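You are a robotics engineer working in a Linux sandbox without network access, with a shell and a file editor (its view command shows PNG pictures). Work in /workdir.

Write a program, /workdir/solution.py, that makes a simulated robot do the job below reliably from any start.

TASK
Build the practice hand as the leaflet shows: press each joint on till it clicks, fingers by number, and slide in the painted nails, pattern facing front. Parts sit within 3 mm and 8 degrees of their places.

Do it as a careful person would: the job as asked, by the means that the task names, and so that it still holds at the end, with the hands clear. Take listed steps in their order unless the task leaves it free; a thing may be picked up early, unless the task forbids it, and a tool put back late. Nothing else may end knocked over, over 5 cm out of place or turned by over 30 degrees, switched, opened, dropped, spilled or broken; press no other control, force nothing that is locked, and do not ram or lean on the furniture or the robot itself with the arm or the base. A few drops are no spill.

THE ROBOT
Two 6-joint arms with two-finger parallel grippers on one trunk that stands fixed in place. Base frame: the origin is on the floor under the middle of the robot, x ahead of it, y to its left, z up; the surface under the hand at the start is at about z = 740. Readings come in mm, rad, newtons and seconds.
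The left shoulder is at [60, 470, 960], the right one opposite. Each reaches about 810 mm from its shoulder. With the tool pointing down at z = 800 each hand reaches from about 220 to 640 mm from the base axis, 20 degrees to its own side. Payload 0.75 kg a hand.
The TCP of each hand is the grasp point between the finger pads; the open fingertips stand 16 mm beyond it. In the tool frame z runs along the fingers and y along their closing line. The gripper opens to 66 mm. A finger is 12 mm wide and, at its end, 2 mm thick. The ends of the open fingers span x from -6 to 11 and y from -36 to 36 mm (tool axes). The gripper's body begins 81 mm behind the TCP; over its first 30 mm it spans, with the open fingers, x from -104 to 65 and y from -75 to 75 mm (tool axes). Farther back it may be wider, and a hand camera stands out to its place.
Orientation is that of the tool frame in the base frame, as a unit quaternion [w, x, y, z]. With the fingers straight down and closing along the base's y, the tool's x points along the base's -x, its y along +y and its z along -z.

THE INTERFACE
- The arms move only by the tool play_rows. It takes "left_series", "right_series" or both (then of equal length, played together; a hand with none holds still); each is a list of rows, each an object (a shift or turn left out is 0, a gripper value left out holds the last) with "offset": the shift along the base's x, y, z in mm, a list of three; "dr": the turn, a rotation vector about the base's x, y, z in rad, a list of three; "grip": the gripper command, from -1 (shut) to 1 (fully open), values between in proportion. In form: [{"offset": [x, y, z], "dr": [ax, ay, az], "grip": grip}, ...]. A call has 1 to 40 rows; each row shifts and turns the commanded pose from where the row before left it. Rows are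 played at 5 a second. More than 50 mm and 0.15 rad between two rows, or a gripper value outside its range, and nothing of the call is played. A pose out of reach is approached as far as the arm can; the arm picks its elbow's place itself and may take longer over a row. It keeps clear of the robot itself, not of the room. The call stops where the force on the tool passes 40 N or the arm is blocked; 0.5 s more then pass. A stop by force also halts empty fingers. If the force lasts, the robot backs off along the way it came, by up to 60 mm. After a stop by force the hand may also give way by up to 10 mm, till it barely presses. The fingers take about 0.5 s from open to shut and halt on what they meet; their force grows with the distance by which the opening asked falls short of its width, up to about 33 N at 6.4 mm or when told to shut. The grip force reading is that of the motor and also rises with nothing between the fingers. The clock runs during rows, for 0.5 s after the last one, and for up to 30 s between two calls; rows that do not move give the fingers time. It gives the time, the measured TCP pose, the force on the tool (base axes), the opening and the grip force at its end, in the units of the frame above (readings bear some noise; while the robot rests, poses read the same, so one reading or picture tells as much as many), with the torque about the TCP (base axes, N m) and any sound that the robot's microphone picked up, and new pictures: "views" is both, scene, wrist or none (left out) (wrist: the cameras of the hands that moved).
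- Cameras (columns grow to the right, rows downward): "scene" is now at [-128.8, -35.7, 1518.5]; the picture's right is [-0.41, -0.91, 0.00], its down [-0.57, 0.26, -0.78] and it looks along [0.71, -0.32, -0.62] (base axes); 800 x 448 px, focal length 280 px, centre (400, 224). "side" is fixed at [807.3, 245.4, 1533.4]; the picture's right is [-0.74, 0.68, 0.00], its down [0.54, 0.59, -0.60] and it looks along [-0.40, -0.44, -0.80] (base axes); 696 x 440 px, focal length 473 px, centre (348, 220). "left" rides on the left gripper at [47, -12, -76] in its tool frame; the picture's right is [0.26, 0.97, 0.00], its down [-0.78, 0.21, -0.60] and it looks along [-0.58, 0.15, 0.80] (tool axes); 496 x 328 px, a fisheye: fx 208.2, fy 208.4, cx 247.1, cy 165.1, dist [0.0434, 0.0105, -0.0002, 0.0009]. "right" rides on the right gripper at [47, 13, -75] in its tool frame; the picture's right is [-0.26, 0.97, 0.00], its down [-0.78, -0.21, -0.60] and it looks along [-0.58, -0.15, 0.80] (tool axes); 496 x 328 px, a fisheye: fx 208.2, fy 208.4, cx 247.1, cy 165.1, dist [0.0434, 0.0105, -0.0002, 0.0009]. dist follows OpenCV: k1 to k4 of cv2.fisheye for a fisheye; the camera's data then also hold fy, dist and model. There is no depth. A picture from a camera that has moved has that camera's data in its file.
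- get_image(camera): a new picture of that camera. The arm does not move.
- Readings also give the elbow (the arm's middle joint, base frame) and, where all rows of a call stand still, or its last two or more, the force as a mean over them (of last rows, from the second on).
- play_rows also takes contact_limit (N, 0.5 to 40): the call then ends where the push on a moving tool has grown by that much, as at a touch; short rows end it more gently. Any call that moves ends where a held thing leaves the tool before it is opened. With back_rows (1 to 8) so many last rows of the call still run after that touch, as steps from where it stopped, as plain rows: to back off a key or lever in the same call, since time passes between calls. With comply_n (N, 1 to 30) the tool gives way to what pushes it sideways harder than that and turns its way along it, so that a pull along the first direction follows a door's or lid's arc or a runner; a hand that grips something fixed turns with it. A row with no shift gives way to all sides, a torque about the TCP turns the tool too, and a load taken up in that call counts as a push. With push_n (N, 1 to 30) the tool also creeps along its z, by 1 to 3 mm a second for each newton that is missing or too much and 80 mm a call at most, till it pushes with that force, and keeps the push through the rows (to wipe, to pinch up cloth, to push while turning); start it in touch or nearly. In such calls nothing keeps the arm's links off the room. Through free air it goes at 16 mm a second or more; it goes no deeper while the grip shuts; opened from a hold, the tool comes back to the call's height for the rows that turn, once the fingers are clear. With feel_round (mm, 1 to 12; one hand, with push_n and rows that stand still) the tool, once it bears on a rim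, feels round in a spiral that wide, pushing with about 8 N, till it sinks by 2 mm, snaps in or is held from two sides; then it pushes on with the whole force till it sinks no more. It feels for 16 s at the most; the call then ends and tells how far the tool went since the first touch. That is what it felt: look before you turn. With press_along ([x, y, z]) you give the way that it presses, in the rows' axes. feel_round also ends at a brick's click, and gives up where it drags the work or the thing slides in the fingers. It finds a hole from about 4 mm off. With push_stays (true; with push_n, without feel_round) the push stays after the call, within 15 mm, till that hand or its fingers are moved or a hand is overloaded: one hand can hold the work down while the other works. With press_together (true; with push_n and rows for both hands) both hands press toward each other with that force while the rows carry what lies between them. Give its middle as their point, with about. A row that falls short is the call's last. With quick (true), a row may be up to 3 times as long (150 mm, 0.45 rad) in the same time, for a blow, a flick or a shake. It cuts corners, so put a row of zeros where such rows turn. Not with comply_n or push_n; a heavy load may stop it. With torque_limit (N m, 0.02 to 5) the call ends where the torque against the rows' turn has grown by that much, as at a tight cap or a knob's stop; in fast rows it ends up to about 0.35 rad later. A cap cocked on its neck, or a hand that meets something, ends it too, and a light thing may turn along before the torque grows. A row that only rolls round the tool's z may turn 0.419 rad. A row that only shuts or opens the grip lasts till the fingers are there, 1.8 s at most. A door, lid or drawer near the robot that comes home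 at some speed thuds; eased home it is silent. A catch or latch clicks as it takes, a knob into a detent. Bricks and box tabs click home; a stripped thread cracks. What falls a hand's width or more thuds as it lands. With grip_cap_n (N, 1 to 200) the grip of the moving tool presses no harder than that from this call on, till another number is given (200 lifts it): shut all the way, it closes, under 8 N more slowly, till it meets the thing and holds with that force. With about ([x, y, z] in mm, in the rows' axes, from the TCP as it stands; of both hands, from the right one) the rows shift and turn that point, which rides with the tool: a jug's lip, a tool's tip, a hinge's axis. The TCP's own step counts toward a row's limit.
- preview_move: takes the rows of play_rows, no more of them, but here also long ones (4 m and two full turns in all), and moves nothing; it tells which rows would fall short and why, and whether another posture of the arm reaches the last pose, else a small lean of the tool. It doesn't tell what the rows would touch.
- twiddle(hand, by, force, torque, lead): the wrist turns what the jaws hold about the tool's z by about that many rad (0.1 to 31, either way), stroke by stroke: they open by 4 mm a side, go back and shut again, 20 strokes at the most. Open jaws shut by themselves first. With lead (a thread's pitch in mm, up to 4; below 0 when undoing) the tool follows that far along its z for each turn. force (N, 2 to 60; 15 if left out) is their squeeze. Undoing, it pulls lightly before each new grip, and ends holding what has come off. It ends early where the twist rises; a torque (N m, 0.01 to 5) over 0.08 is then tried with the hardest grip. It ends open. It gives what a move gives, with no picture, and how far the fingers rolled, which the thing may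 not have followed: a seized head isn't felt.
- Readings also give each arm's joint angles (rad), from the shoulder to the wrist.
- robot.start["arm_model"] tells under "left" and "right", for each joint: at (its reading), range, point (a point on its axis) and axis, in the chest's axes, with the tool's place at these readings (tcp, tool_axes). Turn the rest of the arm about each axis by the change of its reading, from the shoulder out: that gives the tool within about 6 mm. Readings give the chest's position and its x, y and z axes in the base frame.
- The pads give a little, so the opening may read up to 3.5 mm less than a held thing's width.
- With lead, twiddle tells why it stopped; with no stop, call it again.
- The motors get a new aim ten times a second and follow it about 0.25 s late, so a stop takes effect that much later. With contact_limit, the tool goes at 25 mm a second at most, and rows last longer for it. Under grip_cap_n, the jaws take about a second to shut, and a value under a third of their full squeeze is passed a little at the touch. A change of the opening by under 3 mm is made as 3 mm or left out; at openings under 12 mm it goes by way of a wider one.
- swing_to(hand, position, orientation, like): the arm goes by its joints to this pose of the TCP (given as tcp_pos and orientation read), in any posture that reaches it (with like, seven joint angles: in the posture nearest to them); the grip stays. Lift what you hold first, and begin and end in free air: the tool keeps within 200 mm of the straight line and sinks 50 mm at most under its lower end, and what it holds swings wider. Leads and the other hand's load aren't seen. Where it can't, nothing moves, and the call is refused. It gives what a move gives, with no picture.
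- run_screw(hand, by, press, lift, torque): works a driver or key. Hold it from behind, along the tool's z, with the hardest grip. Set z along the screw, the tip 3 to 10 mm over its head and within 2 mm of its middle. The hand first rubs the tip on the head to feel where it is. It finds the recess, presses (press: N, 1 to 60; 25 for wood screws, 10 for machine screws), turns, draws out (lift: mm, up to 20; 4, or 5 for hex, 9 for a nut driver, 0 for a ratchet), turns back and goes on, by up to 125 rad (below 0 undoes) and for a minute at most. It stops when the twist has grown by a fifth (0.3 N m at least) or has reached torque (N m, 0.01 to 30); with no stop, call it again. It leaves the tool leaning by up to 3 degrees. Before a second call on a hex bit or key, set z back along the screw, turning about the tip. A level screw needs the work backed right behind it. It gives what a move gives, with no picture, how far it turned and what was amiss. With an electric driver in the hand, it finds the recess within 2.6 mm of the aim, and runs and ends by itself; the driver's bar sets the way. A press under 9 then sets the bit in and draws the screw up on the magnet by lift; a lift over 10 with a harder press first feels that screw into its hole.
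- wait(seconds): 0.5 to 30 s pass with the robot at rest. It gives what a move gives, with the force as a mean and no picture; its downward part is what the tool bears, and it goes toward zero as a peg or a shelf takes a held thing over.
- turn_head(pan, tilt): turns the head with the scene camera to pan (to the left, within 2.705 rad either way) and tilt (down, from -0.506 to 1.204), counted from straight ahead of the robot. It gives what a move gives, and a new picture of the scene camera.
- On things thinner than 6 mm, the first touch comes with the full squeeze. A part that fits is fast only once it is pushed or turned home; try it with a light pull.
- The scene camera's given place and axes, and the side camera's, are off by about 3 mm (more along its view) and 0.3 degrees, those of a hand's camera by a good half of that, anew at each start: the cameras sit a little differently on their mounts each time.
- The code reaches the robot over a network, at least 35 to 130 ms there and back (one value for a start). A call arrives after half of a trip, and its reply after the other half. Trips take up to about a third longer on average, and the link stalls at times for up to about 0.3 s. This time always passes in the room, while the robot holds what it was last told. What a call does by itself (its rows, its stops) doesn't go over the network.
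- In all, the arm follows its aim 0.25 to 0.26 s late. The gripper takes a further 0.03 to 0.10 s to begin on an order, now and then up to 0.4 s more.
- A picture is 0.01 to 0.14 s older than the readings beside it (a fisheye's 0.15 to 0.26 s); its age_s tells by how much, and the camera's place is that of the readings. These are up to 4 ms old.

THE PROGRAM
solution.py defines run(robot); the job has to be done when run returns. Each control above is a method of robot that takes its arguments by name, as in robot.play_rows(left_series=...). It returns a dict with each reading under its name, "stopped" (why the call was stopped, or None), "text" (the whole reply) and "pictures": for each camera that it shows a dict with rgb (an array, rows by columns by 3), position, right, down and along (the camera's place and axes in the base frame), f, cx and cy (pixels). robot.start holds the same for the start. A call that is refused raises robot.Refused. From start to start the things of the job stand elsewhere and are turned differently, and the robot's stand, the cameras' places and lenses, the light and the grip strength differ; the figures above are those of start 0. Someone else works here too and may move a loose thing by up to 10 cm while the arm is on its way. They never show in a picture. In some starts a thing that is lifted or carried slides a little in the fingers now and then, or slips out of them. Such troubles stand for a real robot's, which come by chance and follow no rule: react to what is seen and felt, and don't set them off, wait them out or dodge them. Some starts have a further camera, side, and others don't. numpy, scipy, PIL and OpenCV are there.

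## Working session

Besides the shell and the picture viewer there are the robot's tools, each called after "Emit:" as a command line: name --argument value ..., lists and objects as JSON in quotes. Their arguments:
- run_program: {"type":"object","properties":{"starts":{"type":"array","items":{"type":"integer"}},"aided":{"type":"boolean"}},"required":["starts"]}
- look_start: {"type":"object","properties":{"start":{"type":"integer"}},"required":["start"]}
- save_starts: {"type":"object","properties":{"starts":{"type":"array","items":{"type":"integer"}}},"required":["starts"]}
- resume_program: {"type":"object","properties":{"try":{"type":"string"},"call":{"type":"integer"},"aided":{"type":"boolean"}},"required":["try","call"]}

Start 0 reads:
time_s: 0.0
left_tcp_pos: [351.5, 21.1, 960.0]
left_orientation: [-0.007, 0.002, 1.0, 0.01]
left_wrist_force: [-0.5, 0.4, -0.2]
left_wrist_torque: [-0.01, -0.02, -0.01]
left_gripper_width: 66.0
left_finger_force: 0.0
left_joint angles: [0.995, 0.709, 0.0, 0.826, 0.002, 1.632, 0.99]
left_elbow: [191.0, 268.0, 1148.8]
right_tcp_pos: [329.6, -257.9, 1082.0]
right_orientation: [-0.008, -0.002, 1.0, -0.006]
right_wrist_force: [0.2, -0.1, 0.1]
right_wrist_torque: [0.03, 0.01, -0.02]
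right_gripper_width: 66.0
right_finger_force: 0.0
right_joint angles: [0.667, -0.04, 0.0, 1.546, 0.0, 1.656, 0.663]
right_elbow: [97.1, -441.1, 1261.8]
chest position: [0.1, 0.1, 959.8]
chest axes: [[1.0, 0.0004, 0.0], [-0.0004, 1.0, 0.0], [0.0, 0.0, 1.0]]
head pan, tilt: [-0.428, 0.672]
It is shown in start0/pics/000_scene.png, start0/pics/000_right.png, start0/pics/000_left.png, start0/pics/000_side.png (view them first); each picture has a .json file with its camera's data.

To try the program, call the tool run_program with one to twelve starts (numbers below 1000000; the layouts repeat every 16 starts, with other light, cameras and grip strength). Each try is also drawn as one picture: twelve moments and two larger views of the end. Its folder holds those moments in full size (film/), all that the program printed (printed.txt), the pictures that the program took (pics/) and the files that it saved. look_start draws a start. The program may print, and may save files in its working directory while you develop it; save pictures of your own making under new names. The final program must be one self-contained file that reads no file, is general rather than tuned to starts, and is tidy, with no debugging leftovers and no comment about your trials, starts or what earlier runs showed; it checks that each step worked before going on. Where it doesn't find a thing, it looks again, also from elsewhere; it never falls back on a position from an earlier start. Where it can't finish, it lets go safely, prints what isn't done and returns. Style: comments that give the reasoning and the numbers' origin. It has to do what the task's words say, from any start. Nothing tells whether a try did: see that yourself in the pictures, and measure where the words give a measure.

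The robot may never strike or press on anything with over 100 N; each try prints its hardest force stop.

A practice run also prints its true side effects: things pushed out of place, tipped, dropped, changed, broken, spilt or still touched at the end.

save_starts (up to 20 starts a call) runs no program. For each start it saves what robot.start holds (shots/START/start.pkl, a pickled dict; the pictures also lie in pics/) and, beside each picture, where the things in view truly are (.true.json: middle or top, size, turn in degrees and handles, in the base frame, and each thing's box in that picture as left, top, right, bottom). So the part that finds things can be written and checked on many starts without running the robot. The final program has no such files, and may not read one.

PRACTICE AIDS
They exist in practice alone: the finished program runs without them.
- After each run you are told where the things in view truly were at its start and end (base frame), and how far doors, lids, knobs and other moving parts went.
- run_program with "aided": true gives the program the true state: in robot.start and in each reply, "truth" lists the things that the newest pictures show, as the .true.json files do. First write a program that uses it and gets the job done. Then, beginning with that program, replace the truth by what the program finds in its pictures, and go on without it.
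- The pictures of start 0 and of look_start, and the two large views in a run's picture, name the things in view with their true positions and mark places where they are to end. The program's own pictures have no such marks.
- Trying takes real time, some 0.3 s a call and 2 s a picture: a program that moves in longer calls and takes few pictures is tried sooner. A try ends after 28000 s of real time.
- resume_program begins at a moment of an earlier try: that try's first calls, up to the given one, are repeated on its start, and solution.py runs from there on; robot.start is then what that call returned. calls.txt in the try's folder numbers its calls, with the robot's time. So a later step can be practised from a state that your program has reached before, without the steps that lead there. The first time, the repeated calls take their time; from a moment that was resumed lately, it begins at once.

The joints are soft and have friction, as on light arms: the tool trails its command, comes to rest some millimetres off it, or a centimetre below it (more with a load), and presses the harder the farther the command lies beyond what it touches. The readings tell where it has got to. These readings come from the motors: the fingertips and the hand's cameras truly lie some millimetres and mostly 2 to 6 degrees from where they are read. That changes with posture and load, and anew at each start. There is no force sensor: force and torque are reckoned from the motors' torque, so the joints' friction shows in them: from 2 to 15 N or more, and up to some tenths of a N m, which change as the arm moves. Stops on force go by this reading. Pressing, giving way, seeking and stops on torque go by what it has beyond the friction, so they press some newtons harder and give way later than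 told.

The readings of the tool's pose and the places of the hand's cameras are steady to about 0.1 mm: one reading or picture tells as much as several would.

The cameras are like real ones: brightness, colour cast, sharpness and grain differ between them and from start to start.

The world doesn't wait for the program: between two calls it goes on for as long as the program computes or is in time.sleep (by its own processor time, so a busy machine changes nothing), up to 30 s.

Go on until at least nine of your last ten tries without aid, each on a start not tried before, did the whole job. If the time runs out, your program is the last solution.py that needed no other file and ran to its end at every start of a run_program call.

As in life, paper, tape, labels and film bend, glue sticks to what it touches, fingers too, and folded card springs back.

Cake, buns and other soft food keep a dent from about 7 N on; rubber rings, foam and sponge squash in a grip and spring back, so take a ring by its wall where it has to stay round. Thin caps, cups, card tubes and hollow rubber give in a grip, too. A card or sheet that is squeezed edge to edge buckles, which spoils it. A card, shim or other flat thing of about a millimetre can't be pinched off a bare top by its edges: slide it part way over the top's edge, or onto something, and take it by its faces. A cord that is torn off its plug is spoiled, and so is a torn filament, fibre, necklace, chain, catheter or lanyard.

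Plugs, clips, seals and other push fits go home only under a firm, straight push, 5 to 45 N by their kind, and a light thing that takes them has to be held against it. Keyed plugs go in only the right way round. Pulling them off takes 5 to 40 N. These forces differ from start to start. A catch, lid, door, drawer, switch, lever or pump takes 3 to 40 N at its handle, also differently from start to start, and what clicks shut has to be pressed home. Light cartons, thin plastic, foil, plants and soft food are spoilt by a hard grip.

```bash
cd /workdir; ls -laR . | head -100; cat start0/pics/*.json; nproc; free -g; python3 -c "import sys, numpy, scipy, cv2; print(sys.version, numpy.__version__, scipy.__version__, cv2.__version__)"
```

```text
.:
total 16
drwxr-xr-x  4 agent agent 4096 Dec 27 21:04 .
drwxr-xr-x 22 root  root  4096 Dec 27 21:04 ..
drwxr-xr-x  2 agent agent 4096 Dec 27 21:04 pics
drwxr-xr-x  3 agent agent 4096 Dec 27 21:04 start0

./pics:
total 8
drwxr-xr-x 2 agent agent 4096 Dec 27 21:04 .
drwxr-xr-x 4 agent agent 4096 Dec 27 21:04 ..

./start0:
total 12
drwxr-xr-x 3 agent agent 4096 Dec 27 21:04 .
drwxr-xr-x 4 agent agent 4096 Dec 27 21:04 ..
drwxr-xr-x 2 agent agent 4096 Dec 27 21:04 pics

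./start0/pics:
total 1412
drwxr-xr-x 2 agent agent   4096 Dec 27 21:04 .
drwxr-xr-x 3 agent agent   4096 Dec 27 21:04 ..
-rw-r--r-- 1 agent agent    269 Jan  1  1970 000_left.json
-rw-r--r-- 1 agent agent 198722 Jan  1  1970 000_left.png
-rw-r--r-- 1 agent agent    273 Jan  1  1970 000_right.json
-rw-r--r-- 1 agent agent 260956 Jan  1  1970 000_right.png
-rw-r--r-- 1 agent agent    197 Jan  1  1970 000_scene.json
-rw-r--r-- 1 agent agent 452464 Jan  1  1970 000_scene.png
-rw-r--r-- 1 agent agent    195 Jan  1  1970 000_side.json
-rw-r--r-- 1 agent agent 501693 Jan  1  1970 000_side.png
{"position": [305.1, 7.7, 1034.7], "right": [-0.2529, 0.9672, 0.0235], "down": [0.7853, 0.1909, 0.589], "along": [0.5652, 0.1674, -0.8078], "f": 208.2, "cx": 247.1, "cy": 165.1, "fy": 208.4, "dist": [0.0434, 0.0105, -0.0002, 0.0009], "model": "fisheye", "age_s": 0.189}{"position": [284.6, -244.5, 1157.4], "right": [0.252, 0.9676, -0.0164], "down": [0.7857, -0.1947, 0.5872], "along": [0.565, -0.1609, -0.8092], "f": 208.2, "cx": 247.1, "cy": 165.1, "fy": 208.4, "dist": [0.0434, 0.0105, -0.0002, 0.0009], "model": "fisheye", "age_s": 0.192}{"position": [-128.8, -35.7, 1518.5], "right": [-0.4141, -0.9102, 0.0], "down": [-0.567, 0.2579, -0.7823], "along": [0.7121, -0.3239, -0.6229], "f": 279.5, "cx": 400.0, "cy": 224.0, "age_s": 0.028}{"position": [807.3, 245.4, 1533.4], "right": [-0.7369, 0.676, 0.0], "down": [0.5433, 0.5922, -0.5951], "along": [-0.4023, -0.4385, -0.8037], "f": 473.3, "cx": 348.0, "cy": 220.0, "age_s": 0.026}2
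               total        used        free      shared  buff/cache   available
Mem:               3           0           3           0           0           3
Swap:              0           0           0
3.13.15 (main, Aug  5 2026, 12:25:43) [GCC 15.3.0] 2.3.5 1.16.1 4.12.0
```

View /workdir/start0/pics/000_scene.png

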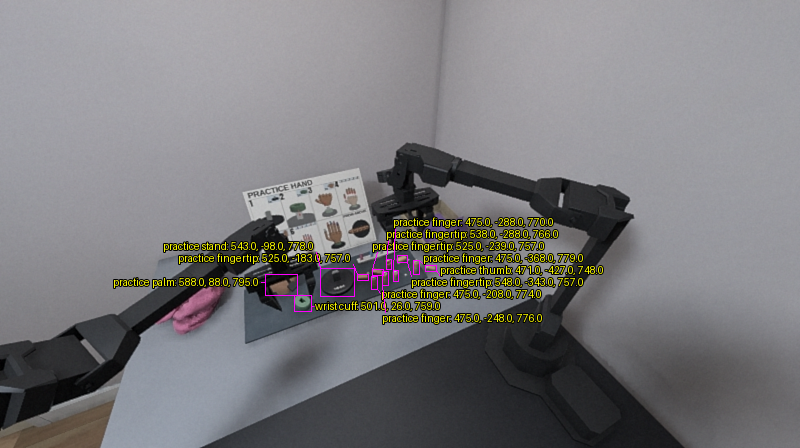

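View /workdir/start0/pics/000_right.png

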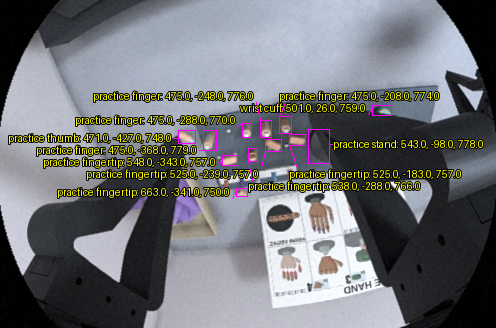

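View /workdir/start0/pics/000_left.png

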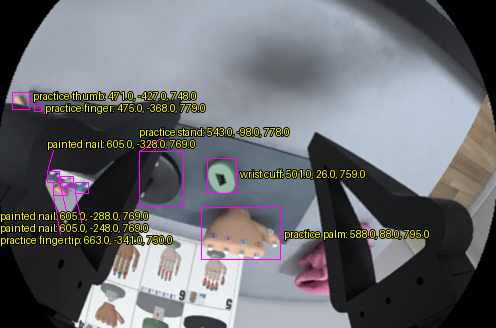

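View /workdir/start0/pics/000_side.png

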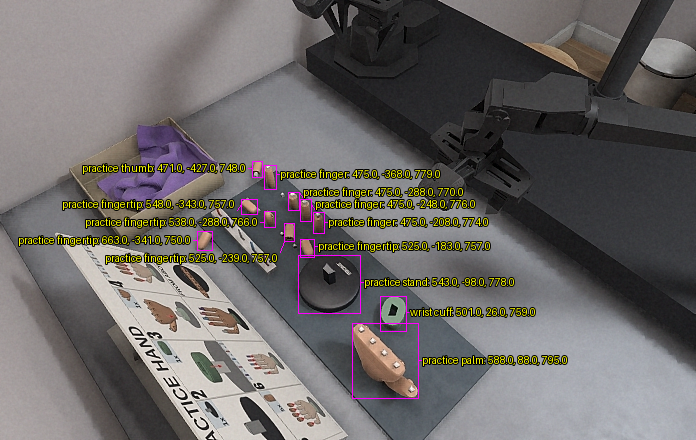

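Emit:
save_starts --starts '[0,1,2,3,4,5,6,7,8,9,10,11,12,13,14,15]'

```text
shots/0: start.pkl, pics/000_scene.true.json, pics/000_right.true.json, pics/000_left.true.json, pics/000_side.true.json
shots/1: start.pkl, pics/000_scene.true.json, pics/000_right.true.json, pics/000_left.true.json, pics/000_side.true.json
shots/2: start.pkl, pics/000_scene.true.json, pics/000_right.true.json, pics/000_left.true.json, pics/000_side.true.json
shots/3: start.pkl, pics/000_scene.true.json, pics/000_right.true.json, pics/000_left.true.json, pics/000_side.true.json
shots/4: start.pkl, pics/000_scene.true.json, pics/000_right.true.json, pics/000_left.true.json, pics/000_side.true.json
shots/5: start.pkl, pics/000_scene.true.json, pics/000_right.true.json, pics/000_left.true.json, pics/000_side.true.json
shots/6: start.pkl, pics/000_scene.true.json, pics/000_right.true.json, pics/000_left.true.json, pics/000_side.true.json
shots/7: start.pkl, pics/000_scene.true.json, pics/000_right.true.json, pics/000_left.true.json, pics/000_side.true.json
shots/8: start.pkl, pics/000_scene.true.json, pics/000_right.true.json, pics/000_left.true.json, pics/000_side.true.json
shots/9: start.pkl, pics/000_scene.true.json, pics/000_right.true.json, pics/000_left.true.json, pics/000_side.true.json
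shots/10: start.pkl, pics/000_scene.true.json, pics/000_right.true.json, pics/000_left.true.json, pics/000_side.true.json
shots/11: start.pkl, pics/000_scene.true.json, pics/000_right.true.json, pics/000_left.true.json, pics/000_side.true.json
shots/12: start.pkl, pics/000_scene.true.json, pics/000_right.true.json, pics/000_left.true.json, pics/000_side.true.json
shots/13: start.pkl, pics/000_scene.true.json, pics/000_right.true.json, pics/000_left.true.json, pics/000_side.true.json
shots/14: start.pkl, pics/000_scene.true.json, pics/000_right.true.json, pics/000_left.true.json, pics/000_side.true.json
shots/15: start.pkl, pics/000_scene.true.json, pics/000_right.true.json, pics/000_left.true.json, pics/000_side.true.json
```

Emit:
look_start --start 1

```text
time_s: 0.0
left_tcp_pos: [274.1, 92.3, 1071.8]
left_orientation: [-0.005, 0.002, 1.0, 0.01]
left_wrist_force: [0.2, -0.1, 0.3]
left_wrist_torque: [-0.03, 0.03, 0.02]
left_gripper_width: 65.9
left_finger_force: 0.1
left_joint angles: [1.054, 0.284, 0.0, 1.152, 0.0, 1.728, 1.051]
left_elbow: [130.1, 347.0, 1231.1]
right_tcp_pos: [372.9, -188.0, 1012.8]
right_orientation: [-0.008, -0.003, 1.0, -0.006]
right_wrist_force: [0.7, 1.0, 0.0]
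right_wrist_torque: [-0.02, 0.0, 0.03]
right_gripper_width: 65.9
right_finger_force: 0.1
right_joint angles: [0.733, 0.229, 0.0, 1.429, 0.002, 1.504, 0.728]
right_elbow: [154.0, -386.0, 1238.9]
chest position: [0.0, 0.1, 959.9]
chest axes: [[1.0, 0.0004, 0.0], [-0.0004, 1.0, 0.0], [0.0, 0.0, 1.0]]
head pan, tilt: [-0.192, 1.044]
pictures: runs/002_start1/pics/000_scene.png, runs/002_start1/pics/000_right.png, runs/002_start1/pics/000_left.png, runs/002_start1/pics/000_side.png
```

```bash
cd /workdir; ls -R shots/0 runs; cat shots/0/pics/000_side.true.json; echo; cat shots/0/pics/000_scene.true.json; python3 -c "
import pickle
d=pickle.load(open('shots/0/start.pkl','rb'))
for k,v in d.items():
    if k!='pictures': print(k, ':', v)
print({c:{k:(v if k!='rgb' else v.shape) for k,v in p.items()} for c,p in d['pictures'].items()})
"
```

```text
runs:
002_start1

runs/002_start1:
pics

runs/002_start1/pics:
000_left.json
000_left.png
000_right.json
000_right.png
000_scene.json
000_scene.png
000_side.json
000_side.png

shots/0:
pics
start.pkl

shots/0/pics:
000_left.json
000_left.png
000_left.true.json
000_right.json
000_right.png
000_right.true.json
000_scene.json
000_scene.png
000_scene.true.json
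000_side.json
000_side.png
000_side.true.json
{"time_s": 0.0, "things": [{"name": "wrist cuff", "centre": [501.0, 26.0, 759.0], "size": [57.0, 42.0, 22.0], "yaw": 29.0, "tilt": 0, "foot_top_z": [748.0, 770.0], "box": [380, 296, 406, 331]}, {"name": "painted nail", "centre": [605.0, -288.0, 769.0], "size": [12.0, 2.0, 38.0], "yaw": -90.0, "tilt": 0, "foot_top_z": [750.0, 788.0]}, {"name": "painted nail", "centre": [605.0, -248.0, 769.0], "size": [12.0, 2.0, 38.0], "yaw": -90.0, "tilt": 0, "foot_top_z": [750.0, 788.0]}, {"name": "painted nail", "centre": [605.0, -328.0, 769.0], "size": [12.0, 2.0, 38.0], "yaw": -90.0, "tilt": 0, "foot_top_z": [750.0, 788.0]}, {"name": "practice palm", "centre": [588.0, 88.0, 795.0], "size": [135.0, 37.0, 94.0], "yaw": -90.0, "tilt": 0, "foot_top_z": [748.0, 842.0], "box": [352, 323, 418, 398]}, {"name": "practice thumb", "centre": [471.0, -427.0, 748.0], "size": [18.0, 17.0, 37.0], "yaw": 135.0, "tilt": 91, "foot_top_z": [739.0, 757.0], "box": [252, 161, 262, 177]}, {"name": "practice fingertip", "centre": [525.0, -183.0, 757.0], "size": [19.0, 17.0, 36.0], "yaw": 160.0, "tilt": 91, "foot_top_z": [748.0, 766.0], "box": [300, 239, 314, 257]}, {"name": "practice finger", "centre": [475.0, -208.0, 774.0], "size": [18.0, 17.0, 53.0], "yaw": -90.0, "tilt": 0, "foot_top_z": [748.0, 801.0], "box": [313, 212, 324, 233]}, {"name": "practice fingertip", "centre": [525.0, -239.0, 757.0], "size": [19.0, 17.0, 36.0], "yaw": -41.0, "tilt": 91, "foot_top_z": [748.0, 766.0], "box": [284, 223, 294, 241]}, {"name": "practice finger", "centre": [475.0, -368.0, 779.0], "size": [18.0, 17.0, 62.0], "yaw": -90.0, "tilt": 0, "foot_top_z": [748.0, 810.0], "box": [264, 165, 276, 189]}, {"name": "practice fingertip", "centre": [538.0, -288.0, 766.0], "size": [19.0,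 17.0, 36.0], "yaw": -90.0, "tilt": 0, "foot_top_z": [748.0, 784.0], "box": [264, 211, 275, 227]}, {"name": "practice finger", "centre": [475.0, -248.0, 776.0], "size": [18.0, 17.0, 57.0], "yaw": -90.0, "tilt": 0, "foot_top_z": [748.0, 805.0], "box": [300, 199, 311, 221]}, {"name": "practice fingertip", "centre": [548.0, -343.0, 757.0], "size": [19.0, 17.0, 36.0], "yaw": -176.0, "tilt": 90, "foot_top_z": [748.0, 766.0], "box": [241, 199, 257, 214]}, {"name": "practice finger", "centre": [475.0, -288.0, 770.0], "size": [18.0, 17.0, 44.0], "yaw": -90.0, "tilt": 0, "foot_top_z": [748.0, 792.0], "box": [288, 192, 299, 210]}, {"name": "practice fingertip", "centre": [663.0, -341.0, 750.0], "size": [19.0, 17.0, 36.0], "yaw": 109.0, "tilt": 116, "foot_top_z": [735.0, 766.0], "box": [197, 231, 212, 250]}, {"name": "practice stand", "centre": [543.0, -98.0, 778.0], "size": [116.0, 116.0, 60.0], "yaw": -90.0, "tilt": 0, "foot_top_z": [748.0, 808.0], "box": [298, 255, 360, 313]}]}
{"time_s": 0.0, "things": [{"name": "wrist cuff", "centre": [501.0, 26.0, 759.0], "size": [57.0, 42.0, 22.0], "yaw": 29.0, "tilt": 0, "foot_top_z": [748.0, 770.0], "box": [294, 295, 311, 311]}, {"name": "painted nail", "centre": [605.0, -288.0, 769.0], "size": [12.0, 2.0, 38.0], "yaw": -90.0, "tilt": 0, "foot_top_z": [750.0, 788.0]}, {"name": "painted nail", "centre": [605.0, -248.0, 769.0], "size": [12.0, 2.0, 38.0], "yaw": -90.0, "tilt": 0, "foot_top_z": [750.0, 788.0]}, {"name": "painted nail", "centre": [605.0, -328.0, 769.0], "size": [12.0, 2.0, 38.0], "yaw": -90.0, "tilt": 0, "foot_top_z": [750.0, 788.0]}, {"name": "practice palm", "centre": [588.0, 88.0, 795.0], "size": [135.0, 37.0, 94.0], "yaw": -90.0, "tilt": 0, "foot_top_z": [748.0, 842.0], "box": [265, 274, 297, 295]}, {"name": "practice thumb",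 "centre": [471.0, -427.0, 748.0], "size": [18.0, 17.0, 37.0], "yaw": 135.0, "tilt": 91, "foot_top_z": [739.0, 757.0], "box": [425, 265, 436, 271]}, {"name": "practice fingertip", "centre": [525.0, -183.0, 757.0], "size": [19.0, 17.0, 36.0], "yaw": 160.0, "tilt": 91, "foot_top_z": [748.0, 766.0], "box": [357, 274, 368, 280]}, {"name": "practice finger", "centre": [475.0, -208.0, 774.0], "size": [18.0, 17.0, 53.0], "yaw": -90.0, "tilt": 0, "foot_top_z": [748.0, 801.0], "box": [371, 276, 377, 289]}, {"name": "practice fingertip", "centre": [525.0, -239.0, 757.0], "size": [19.0, 17.0, 36.0], "yaw": -41.0, "tilt": 91, "foot_top_z": [748.0, 766.0], "box": [372, 269, 383, 275]}, {"name": "practice finger", "centre": [475.0, -368.0, 779.0], "size": [18.0, 17.0, 62.0], "yaw": -90.0, "tilt": 0, "foot_top_z": [748.0, 810.0], "box": [413, 260, 419, 274]}, {"name": "practice fingertip", "centre": [538.0, -288.0, 766.0], "size": [19.0, 17.0, 36.0], "yaw": -90.0, "tilt": 0, "foot_top_z": [748.0, 784.0], "box": [386, 259, 391, 269]}, {"name": "practice finger", "centre": [475.0, -248.0, 776.0], "size": [18.0, 17.0, 57.0], "yaw": -90.0, "tilt": 0, "foot_top_z": [748.0, 805.0], "box": [382, 271, 388, 285]}, {"name": "practice fingertip", "centre": [548.0, -343.0, 757.0], "size": [19.0, 17.0, 36.0], "yaw": -176.0, "tilt": 90, "foot_top_z": [748.0, 766.0], "box": [397, 255, 407, 262]}, {"name": "practice finger", "centre": [475.0, -288.0, 770.0], "size": [18.0, 17.0, 44.0], "yaw": -90.0, "tilt": 0, "foot_top_z": [748.0, 792.0], "box": [393, 270, 398, 281]}, {"name": "practice fingertip", "centre": [663.0, -341.0, 750.0], "size": [19.0, 17.0, 36.0], "yaw": 109.0, "tilt": 116, "foot_top_z": [735.0, 766.0]}, {"name": "practice stand", "centre": [543.0, -98.0, 778.0], "size": [116.0, 116.0, 60.0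], "yaw": -90.0, "tilt": 0, "foot_top_z": [748.0, 808.0], "box": [320, 268, 354, 296]}]}stopped : None
text : time_s: 0.0
left_tcp_pos: [351.5, 21.1, 960.0]
left_orientation: [-0.007, 0.002, 1.0, 0.01]
left_wrist_force: [-0.5, 0.4, -0.2]
left_wrist_torque: [-0.01, -0.02, -0.01]
left_gripper_width: 66.0
left_finger_force: 0.0
left_joint angles: [0.995, 0.709, 0.0, 0.826, 0.002, 1.632, 0.99]
left_elbow: [191.0, 268.0, 1148.8]
right_tcp_pos: [329.6, -257.9, 1082.0]
right_orientation: [-0.008, -0.002, 1.0, -0.006]
right_wrist_force: [0.2, -0.1, 0.1]
right_wrist_torque: [0.03, 0.01, -0.02]
right_gripper_width: 66.0
right_finger_force: 0.0
right_joint angles: [0.667, -0.04, 0.0, 1.546, 0.0, 1.656, 0.663]
right_elbow: [97.1, -441.1, 1261.8]
chest position: [0.1, 0.1, 959.8]
chest axes: [[1.0, 0.0004, 0.0], [-0.0004, 1.0, 0.0], [0.0, 0.0, 1.0]]
head pan, tilt: [-0.428, 0.672]
time_s : 0.0
left_tcp_pos : [351.5, 21.1, 960.0]
left_orientation : [-0.007, 0.002, 1.0, 0.01]
left_wrist_force : [-0.5, 0.4, -0.2]
left_wrist_torque : [-0.01, -0.02, -0.01]
left_gripper_width : 66.0
left_finger_force : 0.0
left_joint angles : [0.995, 0.709, 0.0, 0.826, 0.002, 1.632, 0.99]
left_elbow : [191.0, 268.0, 1148.8]
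right_tcp_pos : [329.6, -257.9, 1082.0]
right_orientation : [-0.008, -0.002, 1.0, -0.006]
right_wrist_force : [0.2, -0.1, 0.1]
right_wrist_torque : [0.03, 0.01, -0.02]
right_gripper_width : 66.0
right_finger_force : 0.0
right_joint angles : [0.667, -0.04, 0.0, 1.546, 0.0, 1.656, 0.663]
right_elbow : [97.1, -441.1, 1261.8]
chest position : [0.1, 0.1, 959.8]
chest axes : [[1.0, 0.0004, 0.0], [-0.0004, 1.0, 0.0], [0.0, 0.0, 1.0]]
head pan, tilt : [-0.428, 0.672]
arm_model : {'left': {'at': [0.99449, 0.7093, 0.0, 0.82572, 0.0014, 1.63223, 0.98995], 'range': [[-3.05433, 3.05433], [-1.81514, 1.22173], [0.0, 0.0], [0.03491, 3.10669], [-3.05433, 3.05433], [-1.8326, 2.19911], [-3.05433, 3.05433]], 'point': [[60.0, 470.0, -48.1], [60.0, 470.0, 0.0], [60.0, 470.0, 0.0], [191.1, 268.3, 188.9], [300.0, 100.7, 196.0], [354.4, 16.9, 199.6], [352.9, 19.1, 94.9]], 'axis': [[0.0, 0.0, -1.0], [0.8385, 0.5449, 0.0], [0.0, 0.0, 0.0], [0.8385, 0.5449, 0.0], [-0.5445, 0.838, -0.0358], [0.8385, 0.5448, -0.0015], [0.0151, -0.0206, 0.9997]], 'slides': [False, False, False, False, False, False, False], 'tcp': [351.5, 21.0, -0.1], 'tool_axes': [[-0.9999, 0.0038, 0.0144], [0.0041, 0.9998, 0.0206], [-0.0143, 0.0206, -0.9997]]}, 'right': {'at': [0.66654, -0.04014, 0.0, 1.54671, -0.00035, 1.65544, 0.6627], 'range': [[-3.05433, 3.05433], [-1.81514, 1.22173], [0.0, 0.0], [0.03491, 3.10669], [-3.05433, 3.05433], [-1.8326, 2.19911], [-3.05433, 3.05433]], 'point': [[60.0, -470.0, -48.0], [60.0, -470.0, 0.0], [60.0, -470.0, 0.0], [97.3, -440.7, 302.2], [254.2, -317.3, 315.0], [332.6, -255.6, 321.4], [330.9, -256.9, 216.7]], 'axis': [[0.0, 0.0, 1.0], [-0.6183, 0.786, 0.0], [0.0, 0.0, 0.0], [-0.6183, 0.786, 0.0], [0.7843, 0.617, 0.0643], [-0.6183, 0.786, -0.0003], [-0.0158, -0.0129, -0.9998]], 'slides': [False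, False, False, False, False, False, False], 'tcp': [329.5, -258.1, 121.7], 'tool_axes': [[-0.9999, -0.0029, 0.0151], [-0.0031, 0.9999, -0.0128], [-0.015, -0.0129, -0.9998]]}}
{'scene': {'position': array([-128.8,  -35.7, 1518.5]), 'right': array([-0.4141, -0.9102,  0.    ]), 'down': array([-0.567 ,  0.2579, -0.7823]), 'along': array([ 0.7121, -0.3239, -0.6229]), 'f': 279.5, 'cx': 400.0, 'cy': 224.0, 'age_s': 0.028, 'rgb': (448, 800, 3)}, 'right': {'position': array([ 284.6, -244.5, 1157.4]), 'right': array([ 0.252 ,  0.9676, -0.0164]), 'down': array([ 0.7857, -0.1947,  0.5872]), 'along': array([ 0.565 , -0.1609, -0.8092]), 'f': 208.2, 'cx': 247.1, 'cy': 165.1, 'fy': 208.4, 'dist': array([ 0.0434,  0.0105, -0.0002,  0.0009]), 'model': 'fisheye', 'age_s': 0.192, 'rgb': (328, 496, 3)}, 'left': {'position': array([ 305.1,    7.7, 1034.7]), 'right': array([-0.2529,  0.9672,  0.0235]), 'down': array([0.7853, 0.1909, 0.589 ]), 'along': array([ 0.5652,  0.1674, -0.8078]), 'f': 208.2, 'cx': 247.1, 'cy': 165.1, 'fy': 208.4, 'dist': array([ 0.0434,  0.0105, -0.0002,  0.0009]), 'model': 'fisheye', 'age_s': 0.189, 'rgb': (328, 496, 3)}, 'side': {'position': array([ 807.3,  245.4, 1533.4]), 'right': array([-0.7369,  0.676 ,  0.    ]), 'down': array([ 0.5433,  0.5922, -0.5951]), 'along': array([-0.4023, -0.4385, -0.8037]), 'f': 473.3, 'cx': 348.0, 'cy': 220.0, 'age_s': 0.026, 'rgb': (440, 696, 3)}}
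```

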